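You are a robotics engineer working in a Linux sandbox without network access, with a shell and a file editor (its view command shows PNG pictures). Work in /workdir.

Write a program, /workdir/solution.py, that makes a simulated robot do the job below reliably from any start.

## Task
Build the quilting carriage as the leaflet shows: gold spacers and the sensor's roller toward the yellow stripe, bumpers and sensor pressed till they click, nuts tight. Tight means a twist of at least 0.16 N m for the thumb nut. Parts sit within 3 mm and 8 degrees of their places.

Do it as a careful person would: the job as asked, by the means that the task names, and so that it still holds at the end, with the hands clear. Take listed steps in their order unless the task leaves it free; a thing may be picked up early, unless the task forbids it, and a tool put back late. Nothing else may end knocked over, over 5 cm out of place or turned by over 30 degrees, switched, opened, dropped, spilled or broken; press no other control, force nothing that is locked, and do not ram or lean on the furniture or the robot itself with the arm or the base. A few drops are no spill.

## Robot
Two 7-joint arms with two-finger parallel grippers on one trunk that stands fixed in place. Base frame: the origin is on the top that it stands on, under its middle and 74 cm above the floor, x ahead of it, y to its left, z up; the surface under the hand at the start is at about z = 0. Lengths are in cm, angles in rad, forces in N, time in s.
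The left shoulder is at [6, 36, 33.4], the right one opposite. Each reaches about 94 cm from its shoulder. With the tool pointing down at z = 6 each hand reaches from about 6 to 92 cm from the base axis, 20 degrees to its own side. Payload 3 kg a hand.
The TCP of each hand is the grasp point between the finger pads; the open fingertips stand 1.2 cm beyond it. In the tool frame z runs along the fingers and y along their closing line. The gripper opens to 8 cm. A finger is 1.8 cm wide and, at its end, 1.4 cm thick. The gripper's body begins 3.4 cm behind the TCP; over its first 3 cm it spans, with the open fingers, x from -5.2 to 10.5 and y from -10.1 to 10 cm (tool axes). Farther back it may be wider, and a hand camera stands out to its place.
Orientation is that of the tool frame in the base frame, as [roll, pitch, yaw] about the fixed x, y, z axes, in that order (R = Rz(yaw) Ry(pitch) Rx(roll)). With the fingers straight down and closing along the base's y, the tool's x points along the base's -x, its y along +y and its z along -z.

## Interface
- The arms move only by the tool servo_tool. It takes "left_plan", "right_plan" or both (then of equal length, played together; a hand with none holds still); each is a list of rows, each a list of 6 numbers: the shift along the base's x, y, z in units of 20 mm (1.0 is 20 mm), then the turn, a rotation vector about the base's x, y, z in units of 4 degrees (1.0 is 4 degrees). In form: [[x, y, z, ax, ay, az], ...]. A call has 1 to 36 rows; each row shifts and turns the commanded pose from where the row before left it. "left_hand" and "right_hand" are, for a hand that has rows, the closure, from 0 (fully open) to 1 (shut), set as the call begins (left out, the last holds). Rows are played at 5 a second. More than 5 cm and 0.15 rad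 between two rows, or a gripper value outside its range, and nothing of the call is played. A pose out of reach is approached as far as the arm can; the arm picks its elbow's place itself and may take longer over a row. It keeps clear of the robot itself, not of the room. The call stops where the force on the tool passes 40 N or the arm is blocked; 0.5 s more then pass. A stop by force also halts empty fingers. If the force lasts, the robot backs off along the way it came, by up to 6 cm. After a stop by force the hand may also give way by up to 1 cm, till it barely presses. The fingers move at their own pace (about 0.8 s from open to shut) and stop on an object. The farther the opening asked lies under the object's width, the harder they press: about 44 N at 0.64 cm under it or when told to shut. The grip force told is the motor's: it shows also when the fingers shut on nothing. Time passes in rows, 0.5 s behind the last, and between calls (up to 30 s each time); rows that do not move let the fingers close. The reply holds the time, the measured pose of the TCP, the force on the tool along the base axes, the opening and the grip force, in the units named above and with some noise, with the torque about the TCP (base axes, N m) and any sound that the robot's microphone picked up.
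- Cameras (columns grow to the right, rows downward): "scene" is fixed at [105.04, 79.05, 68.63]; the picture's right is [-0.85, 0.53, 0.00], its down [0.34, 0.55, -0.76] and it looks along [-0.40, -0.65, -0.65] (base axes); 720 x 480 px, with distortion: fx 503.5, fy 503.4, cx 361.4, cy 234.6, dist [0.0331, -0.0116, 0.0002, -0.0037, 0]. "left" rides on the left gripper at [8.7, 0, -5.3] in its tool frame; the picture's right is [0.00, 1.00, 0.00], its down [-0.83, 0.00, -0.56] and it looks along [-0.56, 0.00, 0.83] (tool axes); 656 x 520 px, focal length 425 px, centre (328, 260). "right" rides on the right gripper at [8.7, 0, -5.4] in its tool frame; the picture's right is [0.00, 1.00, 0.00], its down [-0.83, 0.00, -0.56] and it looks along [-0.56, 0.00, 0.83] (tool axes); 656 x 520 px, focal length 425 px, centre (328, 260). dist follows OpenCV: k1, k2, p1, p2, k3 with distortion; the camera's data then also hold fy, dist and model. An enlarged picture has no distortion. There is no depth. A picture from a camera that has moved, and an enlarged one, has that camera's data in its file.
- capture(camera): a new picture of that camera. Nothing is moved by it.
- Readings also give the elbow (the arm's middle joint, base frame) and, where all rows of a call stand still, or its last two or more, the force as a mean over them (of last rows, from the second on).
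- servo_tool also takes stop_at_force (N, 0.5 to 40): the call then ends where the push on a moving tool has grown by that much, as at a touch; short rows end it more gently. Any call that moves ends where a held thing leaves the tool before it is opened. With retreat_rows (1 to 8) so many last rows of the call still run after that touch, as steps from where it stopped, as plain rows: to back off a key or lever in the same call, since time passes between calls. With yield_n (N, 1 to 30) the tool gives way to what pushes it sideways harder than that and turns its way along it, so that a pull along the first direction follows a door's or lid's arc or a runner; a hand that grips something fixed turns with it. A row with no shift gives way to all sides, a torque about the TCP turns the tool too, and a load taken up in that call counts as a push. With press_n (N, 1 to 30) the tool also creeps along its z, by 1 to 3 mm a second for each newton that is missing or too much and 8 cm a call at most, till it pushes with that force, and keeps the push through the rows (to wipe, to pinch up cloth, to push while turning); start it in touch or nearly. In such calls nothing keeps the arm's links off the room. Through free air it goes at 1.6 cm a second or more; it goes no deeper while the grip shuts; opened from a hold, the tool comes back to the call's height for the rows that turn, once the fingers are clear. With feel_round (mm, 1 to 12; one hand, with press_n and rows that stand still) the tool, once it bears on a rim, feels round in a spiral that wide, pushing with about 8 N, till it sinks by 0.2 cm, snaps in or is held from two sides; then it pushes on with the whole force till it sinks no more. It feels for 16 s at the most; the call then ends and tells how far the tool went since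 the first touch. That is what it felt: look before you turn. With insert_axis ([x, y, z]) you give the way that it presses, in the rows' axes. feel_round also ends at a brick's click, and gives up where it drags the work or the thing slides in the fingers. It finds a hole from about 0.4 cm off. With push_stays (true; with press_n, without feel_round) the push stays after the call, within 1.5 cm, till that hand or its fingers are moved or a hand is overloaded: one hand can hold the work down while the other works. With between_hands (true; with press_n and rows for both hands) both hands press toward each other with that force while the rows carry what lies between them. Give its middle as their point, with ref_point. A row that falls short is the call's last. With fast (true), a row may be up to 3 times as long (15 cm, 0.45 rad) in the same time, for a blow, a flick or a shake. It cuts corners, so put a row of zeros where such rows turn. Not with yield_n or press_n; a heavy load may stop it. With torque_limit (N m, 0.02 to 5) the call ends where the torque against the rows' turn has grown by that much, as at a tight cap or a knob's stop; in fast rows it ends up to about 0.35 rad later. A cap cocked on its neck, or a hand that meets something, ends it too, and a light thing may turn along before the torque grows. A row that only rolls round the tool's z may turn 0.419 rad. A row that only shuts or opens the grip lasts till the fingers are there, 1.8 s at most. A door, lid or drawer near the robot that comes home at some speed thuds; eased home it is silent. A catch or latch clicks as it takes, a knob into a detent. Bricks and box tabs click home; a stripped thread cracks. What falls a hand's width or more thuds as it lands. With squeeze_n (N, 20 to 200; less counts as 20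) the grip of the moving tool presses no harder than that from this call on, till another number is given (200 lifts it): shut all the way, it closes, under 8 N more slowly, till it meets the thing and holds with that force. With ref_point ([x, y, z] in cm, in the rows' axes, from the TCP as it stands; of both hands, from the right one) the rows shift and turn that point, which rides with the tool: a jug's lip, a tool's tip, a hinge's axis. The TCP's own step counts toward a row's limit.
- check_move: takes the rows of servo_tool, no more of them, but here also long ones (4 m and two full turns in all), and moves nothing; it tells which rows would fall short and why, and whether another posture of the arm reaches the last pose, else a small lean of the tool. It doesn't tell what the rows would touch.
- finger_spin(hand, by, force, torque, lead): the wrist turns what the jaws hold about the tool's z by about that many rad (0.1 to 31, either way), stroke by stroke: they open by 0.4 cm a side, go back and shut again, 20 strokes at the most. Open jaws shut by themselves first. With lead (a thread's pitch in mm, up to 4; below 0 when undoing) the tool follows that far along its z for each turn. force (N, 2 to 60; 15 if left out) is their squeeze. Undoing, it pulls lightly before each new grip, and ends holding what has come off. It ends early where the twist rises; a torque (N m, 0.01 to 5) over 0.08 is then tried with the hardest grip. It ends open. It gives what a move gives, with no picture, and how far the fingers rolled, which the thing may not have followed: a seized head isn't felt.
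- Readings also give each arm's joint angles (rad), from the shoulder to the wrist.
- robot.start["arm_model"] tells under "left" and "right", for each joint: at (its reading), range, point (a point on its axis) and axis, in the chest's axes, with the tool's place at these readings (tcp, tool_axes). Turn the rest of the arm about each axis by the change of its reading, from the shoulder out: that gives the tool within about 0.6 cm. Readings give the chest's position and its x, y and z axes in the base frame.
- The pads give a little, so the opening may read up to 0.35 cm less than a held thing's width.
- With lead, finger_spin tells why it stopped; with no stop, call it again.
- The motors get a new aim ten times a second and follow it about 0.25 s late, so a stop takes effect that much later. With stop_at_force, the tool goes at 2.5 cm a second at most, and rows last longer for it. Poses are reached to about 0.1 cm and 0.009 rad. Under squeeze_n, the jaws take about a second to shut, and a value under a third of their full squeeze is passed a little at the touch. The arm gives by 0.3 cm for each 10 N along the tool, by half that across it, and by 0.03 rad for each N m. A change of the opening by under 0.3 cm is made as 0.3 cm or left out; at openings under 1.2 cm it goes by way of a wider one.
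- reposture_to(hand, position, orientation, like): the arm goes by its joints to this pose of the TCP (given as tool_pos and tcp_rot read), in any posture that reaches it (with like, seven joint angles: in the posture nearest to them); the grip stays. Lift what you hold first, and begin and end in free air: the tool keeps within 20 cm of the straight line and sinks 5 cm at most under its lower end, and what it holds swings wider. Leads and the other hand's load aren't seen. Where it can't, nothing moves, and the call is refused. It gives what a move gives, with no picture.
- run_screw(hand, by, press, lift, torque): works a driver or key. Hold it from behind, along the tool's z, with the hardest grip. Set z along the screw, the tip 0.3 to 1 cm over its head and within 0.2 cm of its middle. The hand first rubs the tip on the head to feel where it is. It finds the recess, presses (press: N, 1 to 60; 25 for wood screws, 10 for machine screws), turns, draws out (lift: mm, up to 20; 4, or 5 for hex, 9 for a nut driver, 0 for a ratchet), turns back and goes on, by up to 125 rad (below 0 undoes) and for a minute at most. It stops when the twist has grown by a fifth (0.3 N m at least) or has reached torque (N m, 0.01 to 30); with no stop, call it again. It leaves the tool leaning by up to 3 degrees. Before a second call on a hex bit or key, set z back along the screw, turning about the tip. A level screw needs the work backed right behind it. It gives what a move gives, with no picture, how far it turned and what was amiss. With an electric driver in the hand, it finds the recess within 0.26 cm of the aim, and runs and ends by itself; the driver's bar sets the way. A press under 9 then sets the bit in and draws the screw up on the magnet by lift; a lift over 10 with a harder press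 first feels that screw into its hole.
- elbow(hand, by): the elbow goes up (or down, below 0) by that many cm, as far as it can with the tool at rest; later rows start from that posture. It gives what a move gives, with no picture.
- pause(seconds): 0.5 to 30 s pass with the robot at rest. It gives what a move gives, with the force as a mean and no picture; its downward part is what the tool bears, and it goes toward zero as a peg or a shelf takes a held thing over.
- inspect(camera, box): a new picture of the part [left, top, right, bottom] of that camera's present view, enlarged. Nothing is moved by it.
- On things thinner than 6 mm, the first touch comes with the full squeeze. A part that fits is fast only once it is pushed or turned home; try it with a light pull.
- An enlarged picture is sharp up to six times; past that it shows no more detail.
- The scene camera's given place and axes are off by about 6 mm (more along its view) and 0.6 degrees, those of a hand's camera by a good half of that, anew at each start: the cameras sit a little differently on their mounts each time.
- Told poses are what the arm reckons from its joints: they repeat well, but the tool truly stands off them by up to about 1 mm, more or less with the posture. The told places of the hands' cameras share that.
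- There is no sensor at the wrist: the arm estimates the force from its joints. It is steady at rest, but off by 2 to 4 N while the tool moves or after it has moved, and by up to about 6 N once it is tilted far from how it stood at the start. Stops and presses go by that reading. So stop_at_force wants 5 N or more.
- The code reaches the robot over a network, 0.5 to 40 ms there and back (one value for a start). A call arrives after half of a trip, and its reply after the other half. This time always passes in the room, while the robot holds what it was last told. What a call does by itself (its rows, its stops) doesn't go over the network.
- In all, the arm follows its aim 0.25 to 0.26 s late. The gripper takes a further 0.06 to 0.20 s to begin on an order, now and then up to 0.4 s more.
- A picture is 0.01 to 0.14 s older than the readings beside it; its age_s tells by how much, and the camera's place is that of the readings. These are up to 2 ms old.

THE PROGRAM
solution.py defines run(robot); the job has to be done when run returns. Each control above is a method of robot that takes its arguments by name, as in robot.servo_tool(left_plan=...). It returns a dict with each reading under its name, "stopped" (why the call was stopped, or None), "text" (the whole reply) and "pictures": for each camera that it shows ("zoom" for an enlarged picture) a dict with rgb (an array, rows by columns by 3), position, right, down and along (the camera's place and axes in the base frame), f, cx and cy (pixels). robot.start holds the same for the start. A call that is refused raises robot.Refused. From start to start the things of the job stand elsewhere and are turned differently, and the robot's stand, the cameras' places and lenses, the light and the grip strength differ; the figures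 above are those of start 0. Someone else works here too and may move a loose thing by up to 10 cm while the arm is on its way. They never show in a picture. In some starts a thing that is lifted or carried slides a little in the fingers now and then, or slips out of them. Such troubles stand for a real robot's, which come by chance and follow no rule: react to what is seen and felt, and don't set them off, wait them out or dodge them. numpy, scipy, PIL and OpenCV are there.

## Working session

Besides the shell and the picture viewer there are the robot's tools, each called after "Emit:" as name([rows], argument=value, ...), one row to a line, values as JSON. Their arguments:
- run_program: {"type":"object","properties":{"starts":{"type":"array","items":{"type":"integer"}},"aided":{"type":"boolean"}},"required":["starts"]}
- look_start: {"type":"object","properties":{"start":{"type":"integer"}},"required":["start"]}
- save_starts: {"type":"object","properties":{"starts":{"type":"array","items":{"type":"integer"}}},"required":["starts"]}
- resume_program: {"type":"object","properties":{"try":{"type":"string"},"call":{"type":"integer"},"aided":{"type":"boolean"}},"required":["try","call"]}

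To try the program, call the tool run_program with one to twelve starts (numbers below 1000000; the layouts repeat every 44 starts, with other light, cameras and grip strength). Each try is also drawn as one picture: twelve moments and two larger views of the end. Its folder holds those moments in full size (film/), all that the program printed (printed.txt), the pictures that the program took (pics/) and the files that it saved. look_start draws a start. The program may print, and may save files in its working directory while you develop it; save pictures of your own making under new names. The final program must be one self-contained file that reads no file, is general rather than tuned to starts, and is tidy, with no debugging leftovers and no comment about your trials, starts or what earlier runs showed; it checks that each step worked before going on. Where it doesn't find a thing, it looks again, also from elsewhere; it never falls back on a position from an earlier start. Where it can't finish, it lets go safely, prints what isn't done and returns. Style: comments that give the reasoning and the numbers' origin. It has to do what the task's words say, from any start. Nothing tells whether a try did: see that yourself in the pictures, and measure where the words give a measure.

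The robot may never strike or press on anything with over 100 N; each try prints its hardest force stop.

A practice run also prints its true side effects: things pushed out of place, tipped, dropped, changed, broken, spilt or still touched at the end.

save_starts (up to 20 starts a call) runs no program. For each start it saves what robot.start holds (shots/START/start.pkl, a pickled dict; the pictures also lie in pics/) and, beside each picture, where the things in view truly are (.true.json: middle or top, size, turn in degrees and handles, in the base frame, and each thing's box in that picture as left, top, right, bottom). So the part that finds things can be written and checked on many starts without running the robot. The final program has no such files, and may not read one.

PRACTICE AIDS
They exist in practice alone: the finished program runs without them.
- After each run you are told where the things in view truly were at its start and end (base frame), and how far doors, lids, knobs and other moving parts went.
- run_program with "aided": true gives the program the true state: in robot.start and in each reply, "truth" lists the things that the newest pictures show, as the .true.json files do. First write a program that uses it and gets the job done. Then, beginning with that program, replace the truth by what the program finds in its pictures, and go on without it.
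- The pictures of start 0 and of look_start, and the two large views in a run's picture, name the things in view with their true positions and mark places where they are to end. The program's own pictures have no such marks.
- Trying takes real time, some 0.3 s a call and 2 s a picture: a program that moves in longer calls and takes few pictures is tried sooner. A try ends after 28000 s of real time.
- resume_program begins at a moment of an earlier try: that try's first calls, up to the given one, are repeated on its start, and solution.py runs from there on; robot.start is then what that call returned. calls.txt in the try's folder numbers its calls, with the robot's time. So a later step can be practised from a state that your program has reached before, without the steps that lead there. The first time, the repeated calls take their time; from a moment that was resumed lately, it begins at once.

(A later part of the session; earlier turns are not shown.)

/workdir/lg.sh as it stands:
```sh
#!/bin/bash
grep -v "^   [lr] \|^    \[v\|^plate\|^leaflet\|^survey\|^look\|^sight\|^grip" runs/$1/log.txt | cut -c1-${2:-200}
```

Emit:
run_program(starts=[60,16,42,8,13,14])

```text
start 60: the program ran to its end; ended at 565 s after 432 calls; force stops 0; side effects: carriage sensor is still touched; picture: runs/025_start60/film.png
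truly, at the start (base frame, cm): carriage plate middle [41.9, -1.8, 2.5], turned 50.0 degrees; hexagonal spacer middle [9.7, -11.8, 0.6], turned -85.0 degrees; steel washer middle [62.9, 7.1, 2.2], turned 45.0 degrees; grooved wheel middle [14.1, -22.6, 1.6], turned 45.0 degrees; hexagonal spacer middle [55.8, -12.4, 0.6], turned 67.0 degrees; grooved wheel middle [22.3, -1.8, 0.8], turned 145.0 degrees; steel washer middle [58.9, 11.1, 2.2], turned 45.0 degrees; round spacer middle [46.2, -21.0, 0.6], turned 142.0 degrees; steel washer middle [54.9, 15.0, 2.2], turned 45.0 degrees; grooved wheel middle [34.6, -31.7, 0.8], turned -54.0 degrees; round spacer middle [27.0, -29.6, 1.4], turned 151.0 degrees; grooved wheel middle [28.4, -19.7, 1.6], turned 163.0 degrees; steel washer middle [51.0, 19.0, 2.2], turned 45.0 degrees; thumb nut middle [56.2, 33.4, 0.8], turned -141.0 degrees; stitch sensor middle [62.4, 25.7, 2.2], turned 45.0 degrees; thumb nut middle [63.0, 15.2, 2.0], turned 45.0 degrees
truly, at the end (base frame, cm): carriage plate middle [41.9, -1.8, 2.5], turned 50.0 degrees; hexagonal spacer middle [9.7, -11.8, 0.6], turned -85.0 degrees; steel washer middle [62.9, 7.1, 2.2], turned 45.0 degrees; grooved wheel middle [14.1, -22.6, 1.6], turned 45.0 degrees; hexagonal spacer middle [55.8, -12.4, 0.6], turned 67.0 degrees; grooved wheel middle [22.3, -1.8, 0.8], turned 145.0 degrees; steel washer middle [58.9, 11.1, 2.2], turned 45.0 degrees; round spacer middle [46.2, -21.0, 0.6], turned 142.0 degrees; steel washer middle [54.9, 15.0, 2.2], turned 45.0 degrees; grooved wheel middle [34.6, -31.7, 0.8], turned -54.0 degrees; grooved wheel middle [28.4, -19.7, 1.6], turned 163.0 degrees; stitch sensor middle [41.1, -1.2, 19.8], turned 50.0 degrees; thumb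 nut middle [63.0, 15.2, 2.0], turned 45.0 degrees; thumb nut middle [59.0, 19.1, 2.0], turned 45.0 degrees; rubber bumper middle [73.0, 31.6, 1.0], turned -25.0 degrees; thumb nut middle [48.2, 16.0, 1.1], turned -62.0 degrees
trouble: a part slipped out of the fingers
trouble: INJECTED
trouble: a part slipped out of the fingers
trouble: the place for setting a part down is taken
trouble: there is no place to lay a sensor down
trouble: there is no place to lay a sensor down
trouble: there is no place to lay a sensor down
trouble: there is no place to lay a sensor down

start 16: the program ran to its end; ended at 251 s after 190 calls; force stops 0; side effects: none; picture: runs/025_start16/film.png
truly, at the start (base frame, cm): carriage plate middle [41.9, -1.8, 2.5], turned 50.0 degrees; hexagonal spacer middle [9.7, -11.8, 0.6], turned -85.0 degrees; steel washer middle [62.9, 7.1, 2.2], turned 45.0 degrees; grooved wheel middle [14.1, -22.6, 1.6], turned 45.0 degrees; hexagonal spacer middle [55.8, -12.4, 0.6], turned 67.0 degrees; grooved wheel middle [22.3, -1.8, 0.8], turned 145.0 degrees; steel washer middle [58.9, 11.1, 2.2], turned 45.0 degrees; round spacer middle [46.2, -21.0, 0.6], turned 142.0 degrees; steel washer middle [54.9, 15.0, 2.2], turned 45.0 degrees; grooved wheel middle [34.6, -31.7, 0.8], turned -54.0 degrees; round spacer middle [27.0, -29.6, 1.4], turned 151.0 degrees; grooved wheel middle [28.4, -19.7, 1.6], turned 163.0 degrees; steel washer middle [51.0, 19.0, 2.2], turned 45.0 degrees; thumb nut middle [56.2, 33.4, 0.8], turned -141.0 degrees; stitch sensor middle [62.4, 25.7, 2.2], turned 45.0 degrees; thumb nut middle [63.0, 15.2, 2.0], turned 45.0 degrees
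truly, at the end (base frame, cm): carriage plate middle [41.8, -1.7, 2.5], turned 49.0 degrees; hexagonal spacer middle [9.7, -11.8, 0.6], turned -85.0 degrees; steel washer middle [62.9, 7.1, 2.2], turned 45.0 degrees; grooved wheel middle [14.1, -22.6, 1.6], turned 45.0 degrees; hexagonal spacer middle [55.8, -12.4, 0.6], turned 67.0 degrees; grooved wheel middle [22.3, -1.8, 0.8], turned 145.0 degrees; steel washer middle [58.9, 11.1, 2.2], turned 45.0 degrees; round spacer middle [46.2, -21.0, 0.6], turned 142.0 degrees; steel washer middle [54.9, 15.0, 2.2], turned 45.0 degrees; grooved wheel middle [34.6, -31.7, 0.8], turned -54.0 degrees; round spacer middle [27.0, -29.6, 1.4], turned 151.0 degrees; grooved wheel middle [28.4, -19.7, 1.6], turned 163.0 degrees; steel washer middle [51.0, 19.0, 2.2], turned 45.0 degrees; thumb nut middle [56.2, 33.4, 0.8], turned -141.0 degrees; stitch sensor middle [42.6, -2.5, 2.0], turned 49.0 degrees; thumb nut middle [63.0, 15.2, 2.0], turned 45.0 degrees
trouble: INJECTED

start 42: the program ran to its end; ended at 241 s after 190 calls; force stops 0; side effects: none; picture: runs/025_start42/film.png
truly, at the start (base frame, cm): carriage plate middle [44.5, -1.3, 2.5], turned 37.0 degrees; hexagonal spacer middle [41.0, -27.1, 0.6], turned -37.0 degrees; steel washer middle [62.9, 7.1, 2.2], turned 45.0 degrees; grooved wheel middle [14.1, -22.6, 1.6], turned 45.0 degrees; hexagonal spacer middle [27.4, -13.2, 1.4], turned 82.0 degrees; grooved wheel middle [19.9, -43.3, 0.8], turned -30.0 degrees; steel washer middle [58.9, 11.1, 2.2], turned 45.0 degrees; round spacer middle [33.7, 7.9, 0.6], turned -83.0 degrees; steel washer middle [54.9, 15.0, 2.2], turned 45.0 degrees; grooved wheel middle [28.6, -21.6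, 1.6], turned -154.0 degrees; round spacer middle [33.9, -33.6, 0.6], turned -177.0 degrees; grooved wheel middle [16.6, -8.8, 1.3], turned -112.0 degrees; steel washer middle [51.0, 19.0, 2.2], turned 45.0 degrees; thumb nut middle [72.0, 24.0, 0.8], turned 49.0 degrees; stitch sensor middle [62.4, 25.7, 2.2], turned 45.0 degrees; thumb nut middle [63.0, 15.2, 2.0], turned 45.0 degrees
truly, at the end (base frame, cm): carriage plate middle [44.5, -1.2, 2.5], turned 37.0 degrees; hexagonal spacer middle [41.0, -27.1, 0.6], turned -37.0 degrees; steel washer middle [62.9, 7.1, 2.2], turned 45.0 degrees; grooved wheel middle [14.1, -22.6, 1.6], turned 45.0 degrees; hexagonal spacer middle [27.4, -13.2, 1.4], turned 82.0 degrees; grooved wheel middle [19.9, -43.3, 0.8], turned -30.0 degrees; steel washer middle [58.9, 11.1, 2.2], turned 45.0 degrees; round spacer middle [33.7, 7.9, 0.6], turned -83.0 degrees; steel washer middle [54.9, 15.0, 2.2], turned 45.0 degrees; grooved wheel middle [28.6, -21.6, 1.6], turned -154.0 degrees; round spacer middle [33.9, -33.6, 0.6], turned -177.0 degrees; grooved wheel middle [16.6, -8.8, 1.3], turned -112.0 degrees; steel washer middle [51.0, 19.0, 2.2], turned 45.0 degrees; thumb nut middle [72.0, 24.0, 0.8], turned 49.0 degrees; stitch sensor middle [45.1, -2.1, 2.0], turned 37.0 degrees; thumb nut middle [63.0, 15.2, 2.0], turned 45.0 degrees
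one place was left out of the tour: no hand camera gets a view of the place
trouble: INJECTED drop
one place was left out of the tour: no hand camera gets a view of the place

start 8: the program ran to its end; ended at 174 s after 126 calls; force stops 0; side effects: none; picture: runs/025_start8/film.png
truly, at the start (base frame, cm): carriage plate middle [57.5, 12.9, 2.5], turned 85.0 degrees; hexagonal spacer middle [72.6, -30.5, 0.6], turned 96.0 degrees; steel washer middle [64.4, 34.5, 2.2], turned 90.0 degrees; grooved wheel middle [51.0, -21.0, 1.6], turned 90.0 degrees; hexagonal spacer middle [61.8, -22.9, 1.4], turned 83.0 degrees; grooved wheel middle [59.6, -14.9, 1.6], turned 142.0 degrees; steel washer middle [58.8, 34.5, 2.2], turned 90.0 degrees; round spacer middle [71.8, -18.3, 0.6], turned -10.0 degrees; steel washer middle [53.2, 34.5, 2.2], turned 90.0 degrees; grooved wheel middle [71.3, 7.9, 0.8], turned -2.0 degrees; round spacer middle [42.6, 6.0, 0.6], turned -102.0 degrees; grooved wheel middle [72.1, -9.7, 0.8], turned -29.0 degrees; steel washer middle [47.6, 34.5, 2.2], turned 90.0 degrees; thumb nut middle [43.4, 45.7, 1.3], turned -56.0 degrees; stitch sensor middle [50.9, 47.3, 2.2], turned 90.0 degrees; thumb nut middle [58.8, 40.3, 2.0], turned 90.0 degrees
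truly, at the end (base frame, cm): carriage plate middle [57.4, 12.8, 2.5], turned 85.0 degrees; hexagonal spacer middle [72.6, -30.5, 0.6], turned 96.0 degrees; steel washer middle [64.4, 34.5, 2.2], turned 90.0 degrees; grooved wheel middle [51.0, -21.0, 1.6], turned 90.0 degrees; hexagonal spacer middle [61.8, -22.9, 1.4], turned 83.0 degrees; grooved wheel middle [59.6, -14.9, 1.6], turned 142.0 degrees; steel washer middle [58.8, 34.5, 2.2], turned 90.0 degrees; round spacer middle [71.8, -18.3, 0.6], turned -10.0 degrees; steel washer middle [53.2, 34.5, 2.2], turned 90.0 degrees; grooved wheel middle [71.3, 7.9, 0.8], turned -2.0 degrees; round spacer middle [42.6, 6.0, 0.6], turned -102.0 degrees; grooved wheel middle [72.1, -9.7, 0.8], turned -29.0 degrees; steel washer middle [47.6, 34.5, 2.2], turned 90.0 degrees; thumb nut middle [43.4, 45.7, 1.3], turned -55.0 degrees; stitch sensor middle [58.5, 12.8, 2.0], turned 85.0 degrees; thumb nut middle [58.8, 40.3, 2.0], turned 90.0 degrees
trouble: INJECTED

start 13: the program ran to its end; ended at 166 s after 128 calls; force stops 0; side effects: none; picture: runs/025_start13/film.png
truly, at the start (base frame, cm): carriage plate middle [55.5, 13.9, 2.5], turned 95.0 degrees; hexagonal spacer middle [70.7, 7.5, 0.6], turned -94.0 degrees; steel washer middle [64.4, 34.5, 2.2], turned 90.0 degrees; grooved wheel middle [51.0, -21.0, 1.6], turned 90.0 degrees; hexagonal spacer middle [71.4, -10.0, 0.6], turned -169.0 degrees; grooved wheel middle [40.2, 0.9, 0.8], turned -8.0 degrees; steel washer middle [58.8, 34.5, 2.2], turned 90.0 degrees; round spacer middle [70.7, -22.8, 0.6], turned 49.0 degrees; steel washer middle [53.2, 34.5, 2.2], turned 90.0 degrees; grooved wheel middle [32.6, -14.4,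 0.8], turned 126.0 degrees; round spacer middle [51.3, -3.7, 1.4], turned -68.0 degrees; grooved wheel middle [66.7, -32.6, 0.8], turned -68.0 degrees; steel washer middle [47.6, 34.5, 2.2], turned 90.0 degrees; thumb nut middle [45.1, 53.9, 0.8], turned 13.0 degrees; stitch sensor middle [50.9, 47.3, 2.2], turned 90.0 degrees; thumb nut middle [58.8, 40.3, 2.0], turned 90.0 degrees
truly, at the end (base frame, cm): carriage plate middle [55.4, 13.9, 2.5], turned 95.0 degrees; hexagonal spacer middle [70.7, 7.5, 0.6], turned -94.0 degrees; steel washer middle [64.4, 34.5, 2.2], turned 90.0 degrees; grooved wheel middle [51.0, -21.0, 1.6], turned 90.0 degrees; hexagonal spacer middle [71.4, -10.0, 0.6], turned -169.0 degrees; grooved wheel middle [40.2, 0.9, 0.8], turned -8.0 degrees; steel washer middle [58.8, 34.5, 2.2], turned 90.0 degrees; round spacer middle [70.7, -22.8, 0.6], turned 49.0 degrees; steel washer middle [53.2, 34.5, 2.2], turned 90.0 degrees; grooved wheel middle [32.6, -14.4, 0.8], turned 126.0 degrees; round spacer middle [51.3, -3.7, 1.4], turned -68.0 degrees; grooved wheel middle [66.7, -32.6, 0.8], turned -68.0 degrees; steel washer middle [47.6, 34.5, 2.2], turned 90.0 degrees; thumb nut middle [45.1, 53.9, 0.8], turned 13.0 degrees; stitch sensor middle [56.5, 14.0, 2.0], turned 95.0 degrees; thumb nut middle [58.8, 40.3, 2.0], turned 90.0 degrees
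trouble: INJECTED

start 14: the program ran to its end; ended at 232 s after 183 calls; force stops 0; side effects: none; picture: runs/025_start14/film.png
truly, at the start (base frame, cm): carriage plate middle [56.0, 14.0, 2.5], turned 90.0 degrees; hexagonal spacer middle [34.1, -24.5, 0.6], turned -22.0 degrees; steel washer middle [64.4, 34.5, 2.2], turned 90.0 degrees; grooved wheel middle [51.7, -20.7, 1.6], turned 90.0 degrees; hexagonal spacer middle [73.2, 15.6, 0.6], turned 127.0 degrees; grooved wheel middle [69.0, -16.7, 1.4], turned -34.0 degrees; steel washer middle [58.8, 34.5, 2.2], turned 90.0 degrees; round spacer middle [68.3, 8.0, 0.6], turned 109.0 degrees; steel washer middle [53.2, 34.5, 2.2], turned 90.0 degrees; grooved wheel middle [61.5, -30.0, 0.8], turned -14.0 degrees; round spacer middle [59.2, -21.7, 1.4], turned 134.0 degrees; grooved wheel middle [68.8, -4.4, 1.5], turned -53.0 degrees; steel washer middle [47.6, 34.5, 2.2], turned 90.0 degrees; thumb nut middle [69.7, 52.6, 0.8], turned -2.0 degrees; stitch sensor middle [50.9, 47.3, 2.2], turned 90.0 degrees; thumb nut middle [58.8, 40.3, 2.0], turned 90.0 degrees
truly, at the end (base frame, cm): carriage plate middle [55.9, 14.0, 2.5], turned 90.0 degrees; hexagonal spacer middle [34.1, -24.5, 0.6], turned -22.0 degrees; steel washer middle [64.4, 34.5, 2.2], turned 90.0 degrees; grooved wheel middle [51.7, -20.7, 1.6], turned 90.0 degrees; hexagonal spacer middle [73.2, 15.6, 0.6], turned 127.0 degrees; grooved wheel middle [69.0, -16.7, 1.4], turned -34.0 degrees; steel washer middle [58.8, 34.5, 2.2], turned 90.0 degrees; round spacer middle [68.3, 8.0, 0.6], turned 109.0 degrees; steel washer middle [53.2, 34.5, 2.2], turned 90.0 degrees; grooved wheel middle [61.5, -30.0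, 0.8], turned -14.0 degrees; round spacer middle [59.2, -21.7, 1.4], turned 134.0 degrees; grooved wheel middle [68.8, -4.4, 1.5], turned -53.0 degrees; steel washer middle [47.6, 34.5, 2.2], turned 90.0 degrees; thumb nut middle [69.7, 52.6, 0.8], turned -2.0 degrees; stitch sensor middle [57.0, 14.0, 2.0], turned 90.0 degrees; thumb nut middle [58.8, 40.3, 2.0], turned 90.0 degrees
trouble: INJECTED drop
```

```bash
cd /workdir && sed -n '/=====/,$p' runs/025_start60/log.txt | grep -v "^    \[v\|^plate\|^leaflet\|^survey" | cut -c1-170 | head -150
```

```text
===== sensor at (0, 0) on the plate 84.2 84
   r 10  [ 38.98 -58.07  33.91] miss [-0.02 -0.05 -0.09] gap 8.0 q3 0.2 sag 0  
   l 16  [63.32 27.19 13.75] miss [-0.02 -0.02  0.07] gap 8.0 q3 0.5 sag 1  
look sensor 0.99 [61.64 26.42  2.11] 9 1
   l 13  [62.45 24.88 13.68] miss [-0.03  0.04  0.  ] gap 8.0 q3 0.6 sag 1  
look sensor 1.09 [61.61 26.46  2.09] 2 2
plan left [61.61 26.46  2.71] -45 0.0 5.6 0.24  None 96
   l 4  [61.63 26.39  7.78] miss [ 0.02 -0.07  0.07] gap 5.6 q3 0.5 sag 1  
look sensor 1.27 [61.61 26.42  2.07] 1 1
   l 4  [61.61 26.44  5.2 ] miss [ 0.    0.02 -0.09] gap 5.6 q3 0.5 sag 1  
   l 2  [61.61 26.46  4.64] miss [0.   0.04 0.05] gap 5.6 q3 0.5 sag 1  
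   l 6 {'stop_at_force': 6.0} [61.56 26.44  2.69] miss [-0.05  0.02  0.  ] gap 5.6 q3 0.4 sag 1  
   l 1  [61.56 26.45  2.7 ] miss [-0.05  0.03  0.01] gap 4.34 q3 0.4 sag 1  
   l 4  [61.63 26.41  3.91] miss [ 0.02 -0.01  0.02] gap 4.34 q3 0.5 sag 1  
   l 4  [61.57 26.43  6.33] miss [-0.04  0.01 -0.06] gap 4.34 q3 0.5 sag 1  
   l 16  [41.83 -1.94  7.12] miss [ 0.04 -0.09  1.45] gap 0.0 q3 0.6 sag 1 stopped in row 15 (left hand): the held thing left the tool; the commanded  
TROUBLE a part slipped out of the fingers
   l 1  [41.83 -1.93  7.13] miss [0.   0.01 0.01] gap 0.99 q3 0.6 sag 1  
   l 3  [41.76 -1.92  8.98] miss [-0.07  0.02 -0.02] gap 0.99 q3 0.6 sag 1  
   l 6  [41.35 -1.44 22.22] miss [ 0.07 -0.03 -0.03] gap 0.99 q3 0.9 sag 0  
   l 18  [82.71 25.01 24.97] miss [-0.01 -0.01 -0.01] gap 0.99 q3 0.6 sag 2  
   l 8  [66.82 38.65 25.  ] miss [ 0.05 -0.04  0.02] gap 0.99 q3 0.7 sag 0  
   l 10  [49.2  18.13 25.04] miss [-0.   -0.06  0.06] gap 0.99 q3 1.0 sag 0  
   l 8  [65.14  4.57 24.88] miss [-0.01  0.05 -0.1 ] gap 0.99 q3 0.8 sag 2  
   l 10  [ 47.64 -16.05  25.04] miss [ 0.07 -0.07  0.06] gap 0.99 q3 0.9 sag 3  
   l 8  [31.57 -2.28 24.98] miss [-0.06  0.03 -0.  ] gap 0.99 q3 1.3 sag 0  
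   l 22  [38.98 57.93 33.97] miss [-0.02 -0.05 -0.03] gap 0.99 q3 0.3 sag 0  
   r 17  [ 17.78 -18.14  25.06] miss [-0.12  0.09  0.07] gap 8.0 q3 0.8 sag 8  
ELBOW right 0.509510327471375 [0.7, -0.773, 0.225, 2.915, 0.209, 1.377, 0.049]
   r 8  [ 33.84 -31.86  25.01] miss [-0.    0.04  0.02] gap 8.0 q3 -0.1 sag 0  
gap [  7.54 -37.97   1.  ] 46 106
   r 10  [ 17.46 -41.58  23.84] miss [-0.04  0.02  0.01] gap 8.0 q3 -0.3 sag 1  
gap [ 26.14 -53.74   1.  ] 15 25
   r 7  [ 29.02 -54.88  25.92] miss [ 0.03 -0.1  -0.07] gap 8.0 q3 -0.4 sag 1  
===== sensor at (0, 0) on the plate 158.6 149
   r 21  [46.38 -0.93 13.66] miss [ 0.06 -0.03 -0.02] gap 8.0 q3 0.2 sag 0  
look sensor 1.37 [43.94 -0.85  2.54] 25 1
plan left [44.06 -0.96  3.13] -42 15.0 5.6 0.24  (array([ 20.39, -15.58,   3.03]), -30, -9.0, 1, None) 157
   r 22  [ 38.97 -58.08  34.05] miss [-0.03 -0.06  0.05] gap 8.0 q3 -0.5 sag 1  
UNWIND right 0.0684956281851612 [-0.574, -0.471, -0.012, 2.527, -0.007, 1.084, -0.234] 181.5
   l 24  [44.03 -0.95  8.09] miss [-0.03  0.01 -0.04] gap 5.65 q3 0.8 sag 3  
look sensor 1.39 [43.94 -0.87  2.54] 25 1
   l 4  [44.13 -0.98  5.69] miss [ 0.07 -0.01 -0.04] gap 5.65 q3 0.7 sag 3  
   l 2  [44.03 -0.98  5.07] miss [-0.03 -0.01  0.04] gap 5.65 q3 0.7 sag 3  
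   l 6 {'stop_at_force': 6.0} [44.05 -0.98  3.15] miss [-0.01 -0.01  0.02] gap 5.65 q3 0.7 sag 3  
   l 1  [44.05 -0.98  3.14] miss [-0.01 -0.01  0.01] gap 4.34 q3 0.7 sag 3  
   l 4  [44.13 -0.93  4.31] miss [ 0.07  0.04 -0.02] gap 4.34 q3 0.7 sag 3  
   l 4  [44.02 -1.02  6.83] miss [-0.04 -0.05 -0.  ] gap 4.34 q3 0.7 sag 3  
   l 13  [ 20.37 -15.61   6.07] miss [-0.02 -0.03  0.04] gap 4.34 q3 0.6 sag 2  
   l 2  [ 20.39 -15.52   5.04] miss [-0.    0.06  0.01] gap 4.34 q3 0.6 sag 2  
   l 9 {'stop_at_force': 6.0} [ 20.41 -15.61   3.06] miss [ 0.02 -0.03  0.03] gap 4.34 q3 0.5 sag 2 stopped in row 9 (left hand): the force on the tool changed by as much
   l 1  [ 20.41 -15.61   3.05] miss [ 0.    0.   -0.01] gap 5.33 q3 0.5 sag 2  
   l 4  [ 20.39 -15.59   4.49] miss [-0.02  0.02 -0.07] gap 5.33 q3 0.5 sag 2  
   l 3  [ 20.35 -15.66   8.14] miss [-0.06 -0.05  0.08] gap 5.33 q3 0.6 sag 2  
   l 5  [ 22.02 -16.86  13.9 ] miss [ 0.04  0.03 -0.03] gap 5.33 q3 0.9 sag 3  
look sensor 1.38 [ 21.16 -16.09   2.33] 25 1
look wheel 1.38 [ 28.35 -19.81   1.59] 0 1
plan left [ 21.39 -16.22   2.9 ] -30 25.052905687089595 5.6 0.56  None 181
   l 4  [ 21.36 -16.22   7.91] miss [-0.03 -0.    0.01] gap 5.63 q3 0.9 sag 4  
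ELBOW left 0.46164320954081006 [0.86, 0.586, 0.367, 1.963, 0.084, 0.969, 0.625]
look sensor 1.38 [ 21.16 -16.13   2.32] 25 1
   l 4  [ 21.42 -16.21   5.51] miss [0.03 0.05 0.02] gap 5.63 q3 0.4 sag 1  
   l 2  [ 21.37 -16.28   4.76] miss [-0.02 -0.02 -0.03] gap 5.63 q3 0.4 sag 1  
   l 6 {'stop_at_force': 6.0} [ 21.35 -16.26   2.91] miss [-0.04  0.    0.02] gap 5.63 q3 0.3 sag 1  
   l 1  [ 21.37 -16.24   2.9 ] miss [-0.02  0.02  0.01] gap 4.34 q3 0.3 sag 1  
   l 4  [ 21.39 -16.23   4.15] miss [-0.    0.03  0.06] gap 4.34 q3 0.4 sag 1  
   l 4  [ 21.39 -16.31   6.56] miss [-0.   -0.05 -0.03] gap 4.34 q3 0.4 sag 1  
   l 13  [41.81 -1.9   5.67] miss [ 0.01 -0.08 -0.01] gap 4.34 q3 0.2 sag 0  
grip 0.82 [ 0.02 -0.05  0.02] 2.1
grip 0.87 [-0.01 -0.04  0.08] 0.7
grip 0.83 [ 0.02 -0.04  0.06] 0.7
sight 0.99 [ 0.05 -0.04 -0.  ]
TROUBLE INJECTED
   l 5  [41.77 -1.76  8.97] miss [-0.03  0.06 -0.03] gap 4.34 q3 0.2 sag 0  
   l 19  [80.48 26.49  5.3 ] miss [-0.    0.06  0.04] gap 4.34 q3 0.1 sag 0  
   l 2  [80.54 26.38  4.21] miss [ 0.06 -0.05 -0.05] gap 4.34 q3 0.1 sag 0  
   l 9 {'stop_at_force': 6.0} [80.48 26.45  2.26] miss [-0.    0.02  0.  ] gap 4.34 q3 0.1 sag 0  
   l 1  [80.48 26.45  2.25] miss [-0.    0.02 -0.01] gap 5.33 q3 0.1 sag 0  
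   l 4  [80.48 26.45  3.76] miss [-0.    0.02  0.  ] gap 5.33 q3 0.1 sag 0  
   l 3  [80.47 26.44  7.25] miss [-0.01  0.01 -0.01] gap 5.33 q3 0.1 sag 0  
===== sensor at (0, 0) on the plate 235.7 201
   l 13  [80.16 24.44 13.24] miss [0.02 0.   0.11] gap 5.33 q3 0.2 sag 0  
look sensor 1.36 [81.47 25.78  1.55] 25 1
plan left [81.47 25.78  2.17] -30 0.0 5.6 1.92  (array([82.26, 32.5 ,  2.18]), -30, -24.0, 1, None) 204
   l 13  [81.42 25.76  7.1 ] miss [-0.05 -0.02 -0.07] gap 5.63 q3 0.1 sag 0  
look sensor 1.38 [81.48 25.82  1.54] 25 1
   l 4  [81.53 25.83  4.74] miss [ 0.05  0.01 -0.02] gap 5.63 q3 0.1 sag 0  
   l 2  [81.45 25.88  4.1 ] miss [-0.03  0.06  0.04] gap 5.63 q3 0.1 sag 0  
   l 6 {'stop_at_force': 6.0} [81.51 25.73  2.17] miss [ 0.03 -0.09  0.01] gap 5.63 q3 0.1 sag 0  
   l 1  [81.52 25.72  2.17] miss [ 0.04 -0.1   0.01] gap 4.35 q3 0.1 sag 0  
   l 4  [81.48 25.72  3.32] miss [-0.   -0.1  -0.04] gap 4.35 q3 0.1 sag 0  
   l 4  [81.45 25.83  5.84] miss [-0.03  0.01 -0.02] gap 4.35 q3 0.1 sag 0  
   l 9  [82.3  32.54  5.25] miss [0.04 0.04 0.06] gap 4.35 q3 0.3 sag 0  
   l 2  [82.19 32.43  4.14] miss [-0.07 -0.07 -0.05] gap 4.35 q3 0.3 sag 0  
   l 9 {'stop_at_force': 6.0} [82.28 32.59  2.24] miss [0.02 0.09 0.05] gap 4.35 q3 0.2 sag 0  
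   l 1  [82.28 32.59  2.23] miss [0.02 0.09 0.04] gap 5.34 q3 0.2 sag 0  
   l 4  [82.34 32.55  3.67] miss [ 0.08  0.05 -0.02] gap 5.34 q3 0.2 sag 0  
   l 3  [82.23 32.56  7.24] miss [-0.03  0.06  0.05] gap 5.34 q3 0.2 sag 0  
   l 14  [82.18 30.41 13.13] miss [ 0.04 -0.03  0.  ] gap 5.34 q3 0.2 sag 1  
look sensor 1.35 [83.43 31.84  1.55] 25 1
plan left [83.43 31.84  2.17] -30 0.0 5.6 1.37  (array([80.26, 26.5 ,  2.18]), -30, -24.0, 1, None) 221
   l 13  [83.39 31.85  7.05] miss [-0.04  0.01 -0.12] gap 5.65 q3 0.1 sag 0  
look sensor 1.38 [83.43 31.89  1.54] 25 1
   l 4  [83.42 31.96  4.75] miss [-0.01  0.07 -0.01] gap 5.65 q3 0.1 sag 0  
   l 2  [83.44 31.8   4.11] miss [ 0.01 -0.09  0.05] gap 5.65 q3 0.1 sag 0  
   l 6 {'stop_at_force': 6.0} [83.46 31.88  2.09] miss [ 0.03 -0.01 -0.07] gap 5.65 q3 0.1 sag 0  
   l 1  [83.46 31.88  2.09] miss [ 0.03 -0.01 -0.07] gap 4.35 q3 0.1 sag 0  
   l 4  [83.43 31.89  3.32] miss [ 0.    0.   -0.04] gap 4.35 q3 0.1 sag 0  
   l 4  [83.39 31.93  5.88] miss [-0.04  0.04  0.02] gap 4.35 q3 0.1 sag 0  
   l 9  [80.31 26.49  5.16] miss [ 0.05 -0.01 -0.02] gap 4.35 q3 0.2 sag 0  
   l 2  [80.32 26.49  4.17] miss [ 0.06 -0.01 -0.01] gap 4.35 q3 0.2 sag 0  
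   l 9 {'stop_at_force': 6.0} [80.2  26.5   2.17] miss [-0.06  0.   -0.01] gap 4.35 q3 0.2 sag 0  
   l 1  [80.2  26.5   2.17] miss [-0.06  0.   -0.01] gap 5.34 q3 0.2 sag 0  
   l 4  [80.22 26.48  3.67] miss [-0.04 -0.02 -0.01] gap 5.34 q3 0.2 sag 0  
   l 3  [80.3  26.5   7.25] miss [0.04 0.   0.07] gap 5.34 q3 0.3 sag 0  
   l 14  [80.06 24.44 13.02] miss [-0.08  0.   -0.11] gap 5.34 q3 0.3 sag 1  
look sensor 1.37 [81.32 25.8   1.55] 25 1
plan left [81.32 25.8   2.17] -30 0.0 5.6 1.98  (array([82.26, 32.5 ,  2.18]), -30, -24.0, 1, None) 238
   l 13  [81.42 25.83  7.13] miss [ 0.1   0.03 -0.04] gap 5.65 q3 0.1 sag 0  
look sensor 1.36 [81.3  25.77  1.53] 25 1
   l 4  [81.26 25.77  4.77] miss [-0.04 -0.    0.01] gap 5.65 q3 0.1 sag 0  
   l 2  [81.31 25.76  4.07] miss [ 0.01 -0.01  0.01] gap 5.65 q3 0.1 sag 0  
   l 6 {'stop_at_force': 6.0} [81.31 25.73  2.13] miss [ 0.01 -0.04 -0.03] gap 5.65 q3 0.1 sag 0  
   l 1  [81.32 25.73  2.14] miss [ 0.02 -0.04 -0.02] gap 4.35 q3 0.1 sag 0  
   l 4  [81.31 25.72  3.37] miss [ 0.01 -0.05  0.01] gap 4.35 q3 0.1 sag 0  
   l 4  [81.27 25.8   5.82] miss [-0.03  0.03 -0.04] gap 4.35 q3 0.1 sag 0  
   l 9  [81.56 27.19  9.01] miss [-0.7  -5.31  3.82] gap 0.0 q3 0.2 sag 0 stopped in row 3 (left hand): the held thing left the tool; the commanded p 
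TROUBLE a part slipped out of the fingers
   l 19  [41.24 -1.45 22.36] miss [-0.02 -0.07  0.11] gap 0.0 q3 0.4 sag 0  
   l 13  [70.64 18.21 24.97] miss [-0.01  0.05 -0.01] gap 0.0 q3 0.2 sag 0  
   l 8  [54.65 31.77 25.02] miss [-0.06 -0.05  0.04] gap 0.0 q3 0.2 sag 0  
   l 10  [37.2  11.3  24.98] miss [ 0.06 -0.01 -0.  ] gap 0.0 q3 0.4 sag 0  
   l 8  [53.09 -2.29 24.92] miss [ 0.    0.06 -0.06] gap 0.0 q3 0.4 sag 0  
   l 10  [ 35.54 -22.93  25.02] miss [ 0.02 -0.08  0.04] gap 0.0 q3 0.5 sag 1  
   l 8  [19.64 -9.16 24.98] miss [ 0.07  0.03 -0.  ] gap 0.0 q3 0.7 sag 0  
   l 12  [  8.52 -13.04  19.25] miss [-0.07 -0.01 -0.01] gap 0.0 q3 0.7 sag 0  
   l 29  [38.99 58.   33.99] miss [-0.01  0.02 -0.01] gap 0.0 q3 0.1 sag 0  
   r 9  [ 26.37 -44.37  22.83] miss [-0.03 -0.01  0.  ] gap 8.0 q3 0.1 sag 0  
gap [80.31  9.52  1.  ] 21 63
   r 9  [ 39.   -57.99  34.05] miss [0.   0.03 0.05] gap 8.0 q3 -0.0 sag 0  
   l 22  [80.84 12.34 26.06] miss [ 0.01 -0.17  0.08] gap 0.0 q3 0.4 sag 1  
gap [ 41.38 -36.38   1.  ] 17 42
   l 22  [38.99 58.1  33.97] miss [-0.01  0.12 -0.03] gap 0.0 q3 0.1 sag 0  
   r 9  [ 44.16 -37.52  25.99] miss [-0.07 -0.1   0.  ] gap 8.0 q3 0.3 sag 0  
gap [51.91 51.08  1.  ] 15 24
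   r 9  [ 39.09 -57.95  34.02] miss [0.09 0.07 0.02] gap 8.0 q3 -0.0 sag 0  
   l 8  [54.81 52.05 25.98] miss [ 0.05 -0.07 -0.  ] gap 0.0 q3 0.3 sag 0  
gap [ 61.55 -13.54   1.  ] 7 9
   l 8  [38.96 58.02 34.02] miss [-0.04  0.04  0.02] gap 0.0 q3 0.1 sag 0  
   r 18  [ 64.27 -14.48  25.94] miss [-0.13  0.1  -0.05] gap 8.0 q3 0.5 sag 0  
```

View /workdir/runs/025_start60/film.png

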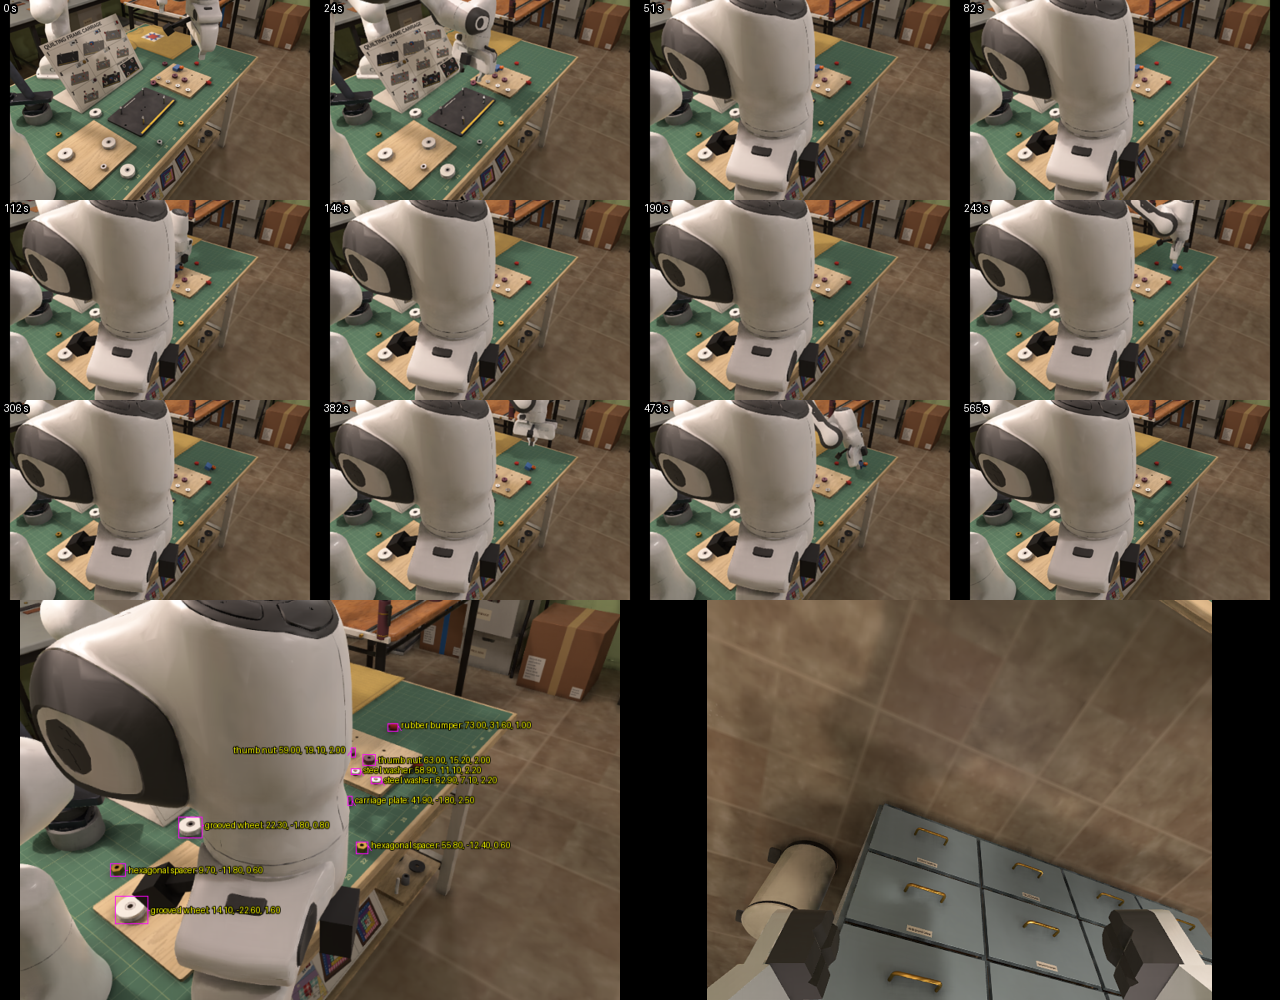

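```bash
cd /workdir && sed -n '/=====/,$p' runs/025_start60/log.txt | grep -v "^    \[v\|^plate\|^leaflet\|^survey" | cut -c1-170 | sed -n '151,400p' | grep -v "miss \[.*sag [0-9]*  $" | head -90; for s in 16 42 8 13 14; do echo; ./lg.sh 025_start$s 200 | sed -n '/=====/,$p' | grep -v "^ELB\|^gap\|^UNW"; done
```

```text
===== sensor at (0, 0) on the plate 360.9 302
look sensor 1.31 [78.1  26.7   1.54] 25 1
look bumper 1.3 [73.31 31.38  1.01] 90 1
plan left [78.1  26.7   2.16] -29 0.0 5.6 2.56  (array([82.25, 30.45,  2.17]), -30, -24.0, 1, None) 313
look sensor 1.33 [78.1  26.68  1.54] 25 1
look sensor 1.35 [83.35 29.62  1.55] 25 1
plan left [83.35 29.62  2.17] -30 0.0 5.6 1.33  (array([82.25, 24.45,  2.19]), -30, -24.0, 2, None) 330
look sensor 1.32 [83.34 29.64  1.53] 25 1
look sensor 1.37 [83.43 23.57  1.56] 25 1
plan left [83.43 23.57  2.18] -31 0.0 5.6 0.92  (array([80.25, 28.45,  2.19]), -30, -24.0, 1, None) 347
look sensor 1.34 [83.39 23.6   1.53] 25 1
look sensor 1.34 [81.6  27.77  1.56] 25 1
plan left [81.6  27.77  2.18] -29 0.0 5.6 1.96  (array([82.25, 22.45,  2.2 ]), -30, -24.0, 1, None) 364
look sensor 1.34 [81.49 27.77  1.54] 25 1
ELBOW left 0.5397661968858998 [-0.047, 0.972, 0.251, 1.492, -0.079, 0.316, -0.398]
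look sensor 1.35 [83.42 21.69  1.56] 25 1
plan left [83.28 21.77  2.16] -30 -15.0 5.6 1.46  (array([80.17, 26.33,  2.19]), 0, -29.0, 11, None) 383
look sensor 1.25 [83.46 21.67  1.53] 25 1
   l 9 {'stop_at_force': 6.0} [80.19 26.34  3.45] miss [0.02 0.01 1.26] gap 4.3 q3 -0.1 sag 0 stopped in row 5 (left hand): the force on the tool changed by as much as w 
TROUBLE the place for setting a part down is taken
   l 9 {'stop_at_force': 6.0} [ 20.24 -15.54   4.22] miss [-0.02  0.01  1.28] gap 4.3 q3 -0.8 sag 3 stopped in row 5 (left hand): the force on the tool changed by as much
   l 9 {'stop_at_force': 6.0} [83.34 21.77  3.49] miss [0.06 0.   1.33] gap 4.3 q3 0.2 sag 1 stopped in row 6 (left hand): the force on the tool changed by as much as w 
TROUBLE there is no place to lay a sensor down
ELBOW left 0.6262342293130274 [-0.709, 0.485, 0.511, 2.32, 0.218, 0.763, -2.489]
   l 9 {'stop_at_force': 6.0} [50.66 38.57  3.45] miss [0.06 0.03 1.31] gap 4.3 q3 0.5 sag 1 stopped in row 5 (left hand): the force on the tool changed by as much as w 
   l 9 {'stop_at_force': 6.0} [83.34 21.68  3.48] miss [ 0.06 -0.09  1.32] gap 4.3 q3 -0.0 sag 0 stopped in row 6 (left hand): the force on the tool changed by as much as
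TROUBLE there is no place to lay a sensor down
   l 9 {'stop_at_force': 6.0} [78.28 38.49  3.46] miss [0.02 0.04 1.32] gap 4.3 q3 0.4 sag 1 stopped in row 5 (left hand): the force on the tool changed by as much as w 
   l 9 {'stop_at_force': 6.0} [83.33 21.7   3.43] miss [ 0.05 -0.07  1.27] gap 4.3 q3 -0.0 sag 0 stopped in row 6 (left hand): the force on the tool changed by as much as
TROUBLE there is no place to lay a sensor down
   l 9 {'stop_at_force': 6.0} [83.35 21.74  3.37] miss [ 0.07 -0.03  1.21] gap 4.3 q3 0.0 sag 0 stopped in row 6 (left hand): the force on the tool changed by as much as 
TROUBLE there is no place to lay a sensor down
DONE 442

===== sensor at (0, 0) on the plate 96.6 98
plan left [61.65 26.36  2.72] -45 5.327091343668195 5.6 0.17  None 110
TROUBLE INJECTED
===== sensor at (0, 0) on the plate 143.0 135
plan left [80.98 25.24  2.16] -62 0.0 5.6 2.07  (array([82.37, 30.53,  2.18]), -60, -24.0, 1, None) 138
plan left [83.14 29.16  2.15] -60 0.0 5.6 1.41  (array([80.37, 34.53,  2.17]), -60, -24.0, 1, None) 156
plan left [81.12 33.27  2.16] -60 0.0 5.6 1.2  (array([80.49, 26.56,  2.18]), -90, -24.0, 2, None) 173
plan left [80.47 24.93  2.11] -90 24.67339308117486 5.6 1.41  None 191
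OFFSET injected
ROUND ['the left tool went since the first touch: [0.06, 0.34, -0.52]', 'stopped in row 3 (left hand): it sank and bears again, or is held from two sides; the commanded pose is now the measured one'] 
VERIFY sensor at (0, 0) on the plate 0.81 [-0.05  0.12  0.  ] 0.2 0
DONE 220

===== sensor at (0, 0) on the plate 90.0 93
plan left [61.63 26.42  2.67] -43 0.0 5.6 0.2  None 104
TROUBLE INJECTED drop
===== sensor at (0, 0) on the plate 165.3 166
plan left [46.41  1.35  3.2 ] -49 15.0 5.6 0.73  (array([71.38, 35.95,  2.28]), -60, -9.0, 3, None) 177
plan left [72.12 34.73  2.1 ] -60 25.243303075157908 5.6 1.02  None 196
OFFSET injected
ROUND ['the left tool went since the first touch: [0.21, 0.15, -0.56]', 'stopped in row 3 (left hand): it sank and bears again, or is held from two sides; the commanded pose is now the measured one'] 
VERIFY sensor at (0, 0) on the plate 0.75 [0.01 0.02 0.  ] 0.6 0
DONE 224

===== sensor at (0, 0) on the plate 95.6 86
plan left [49.91 47.36  2.68] -1 0.0 5.6 0.21  None 93
TROUBLE INJECTED
===== sensor at (0, 0) on the plate 137.8 118
plan left [54.17 60.87  2.1 ] 0 25.009981427089574 5.6 2.48  None 120
OFFSET injected
ROUND ['the left tool went since the first touch: [-0.09, 0.2, -0.5]', 'stopped in row 3 (left hand): it sank and bears again, or is held from two sides; the commanded pose is now the measured one'] 0
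VERIFY sensor at (0, 0) on the plate 0.77 [0.02 0.   0.  ] 1.7 0
DONE 149

===== sensor at (0, 0) on the plate 94.8 88
plan left [49.93 47.23  2.68] 0 0.0 5.6 0.21  None 98
TROUBLE INJECTED
===== sensor at (0, 0) on the plate 134.3 121
plan left [ 55.64 -10.77   2.88] 0 26.679924388116802 5.6 0.55  None 123
OFFSET injected
ROUND ['the left tool went since the first touch: [-0.31, -0.12, -0.55]', 'stopped in row 3 (left hand): it sank and bears again, or is held from two sides; the commanded pose is now the measured one'
VERIFY sensor at (0, 0) on the plate 0.82 [-0.    0.07  0.  ] 0.2 0
DONE 151

===== sensor at (0, 0) on the plate 90.1 81
plan left [49.86 47.26  2.68] 0 0.0 5.6 0.21  None 86
TROUBLE INJECTED drop
===== sensor at (0, 0) on the plate 166.1 145
plan left [58.49 17.9   3.16] -2 0.0 5.6 0.89  (array([ 55.69, -10.07,   2.98]), 0, -24.0, 1, None) 151
plan left [ 57.1  -10.14   2.88] 0 25.341330935996204 5.6 0.55  None 170
OFFSET injected
ROUND ['the left tool went since the first touch: [0.22, -0.05, -0.5]', 'stopped in row 3 (left hand): it sank and bears again, or is held from two sides; the commanded pose is now the measured one'] 
VERIFY sensor at (0, 0) on the plate 0.82 [0.06 0.05 0.  ] 1.1 0
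DONE 195
```

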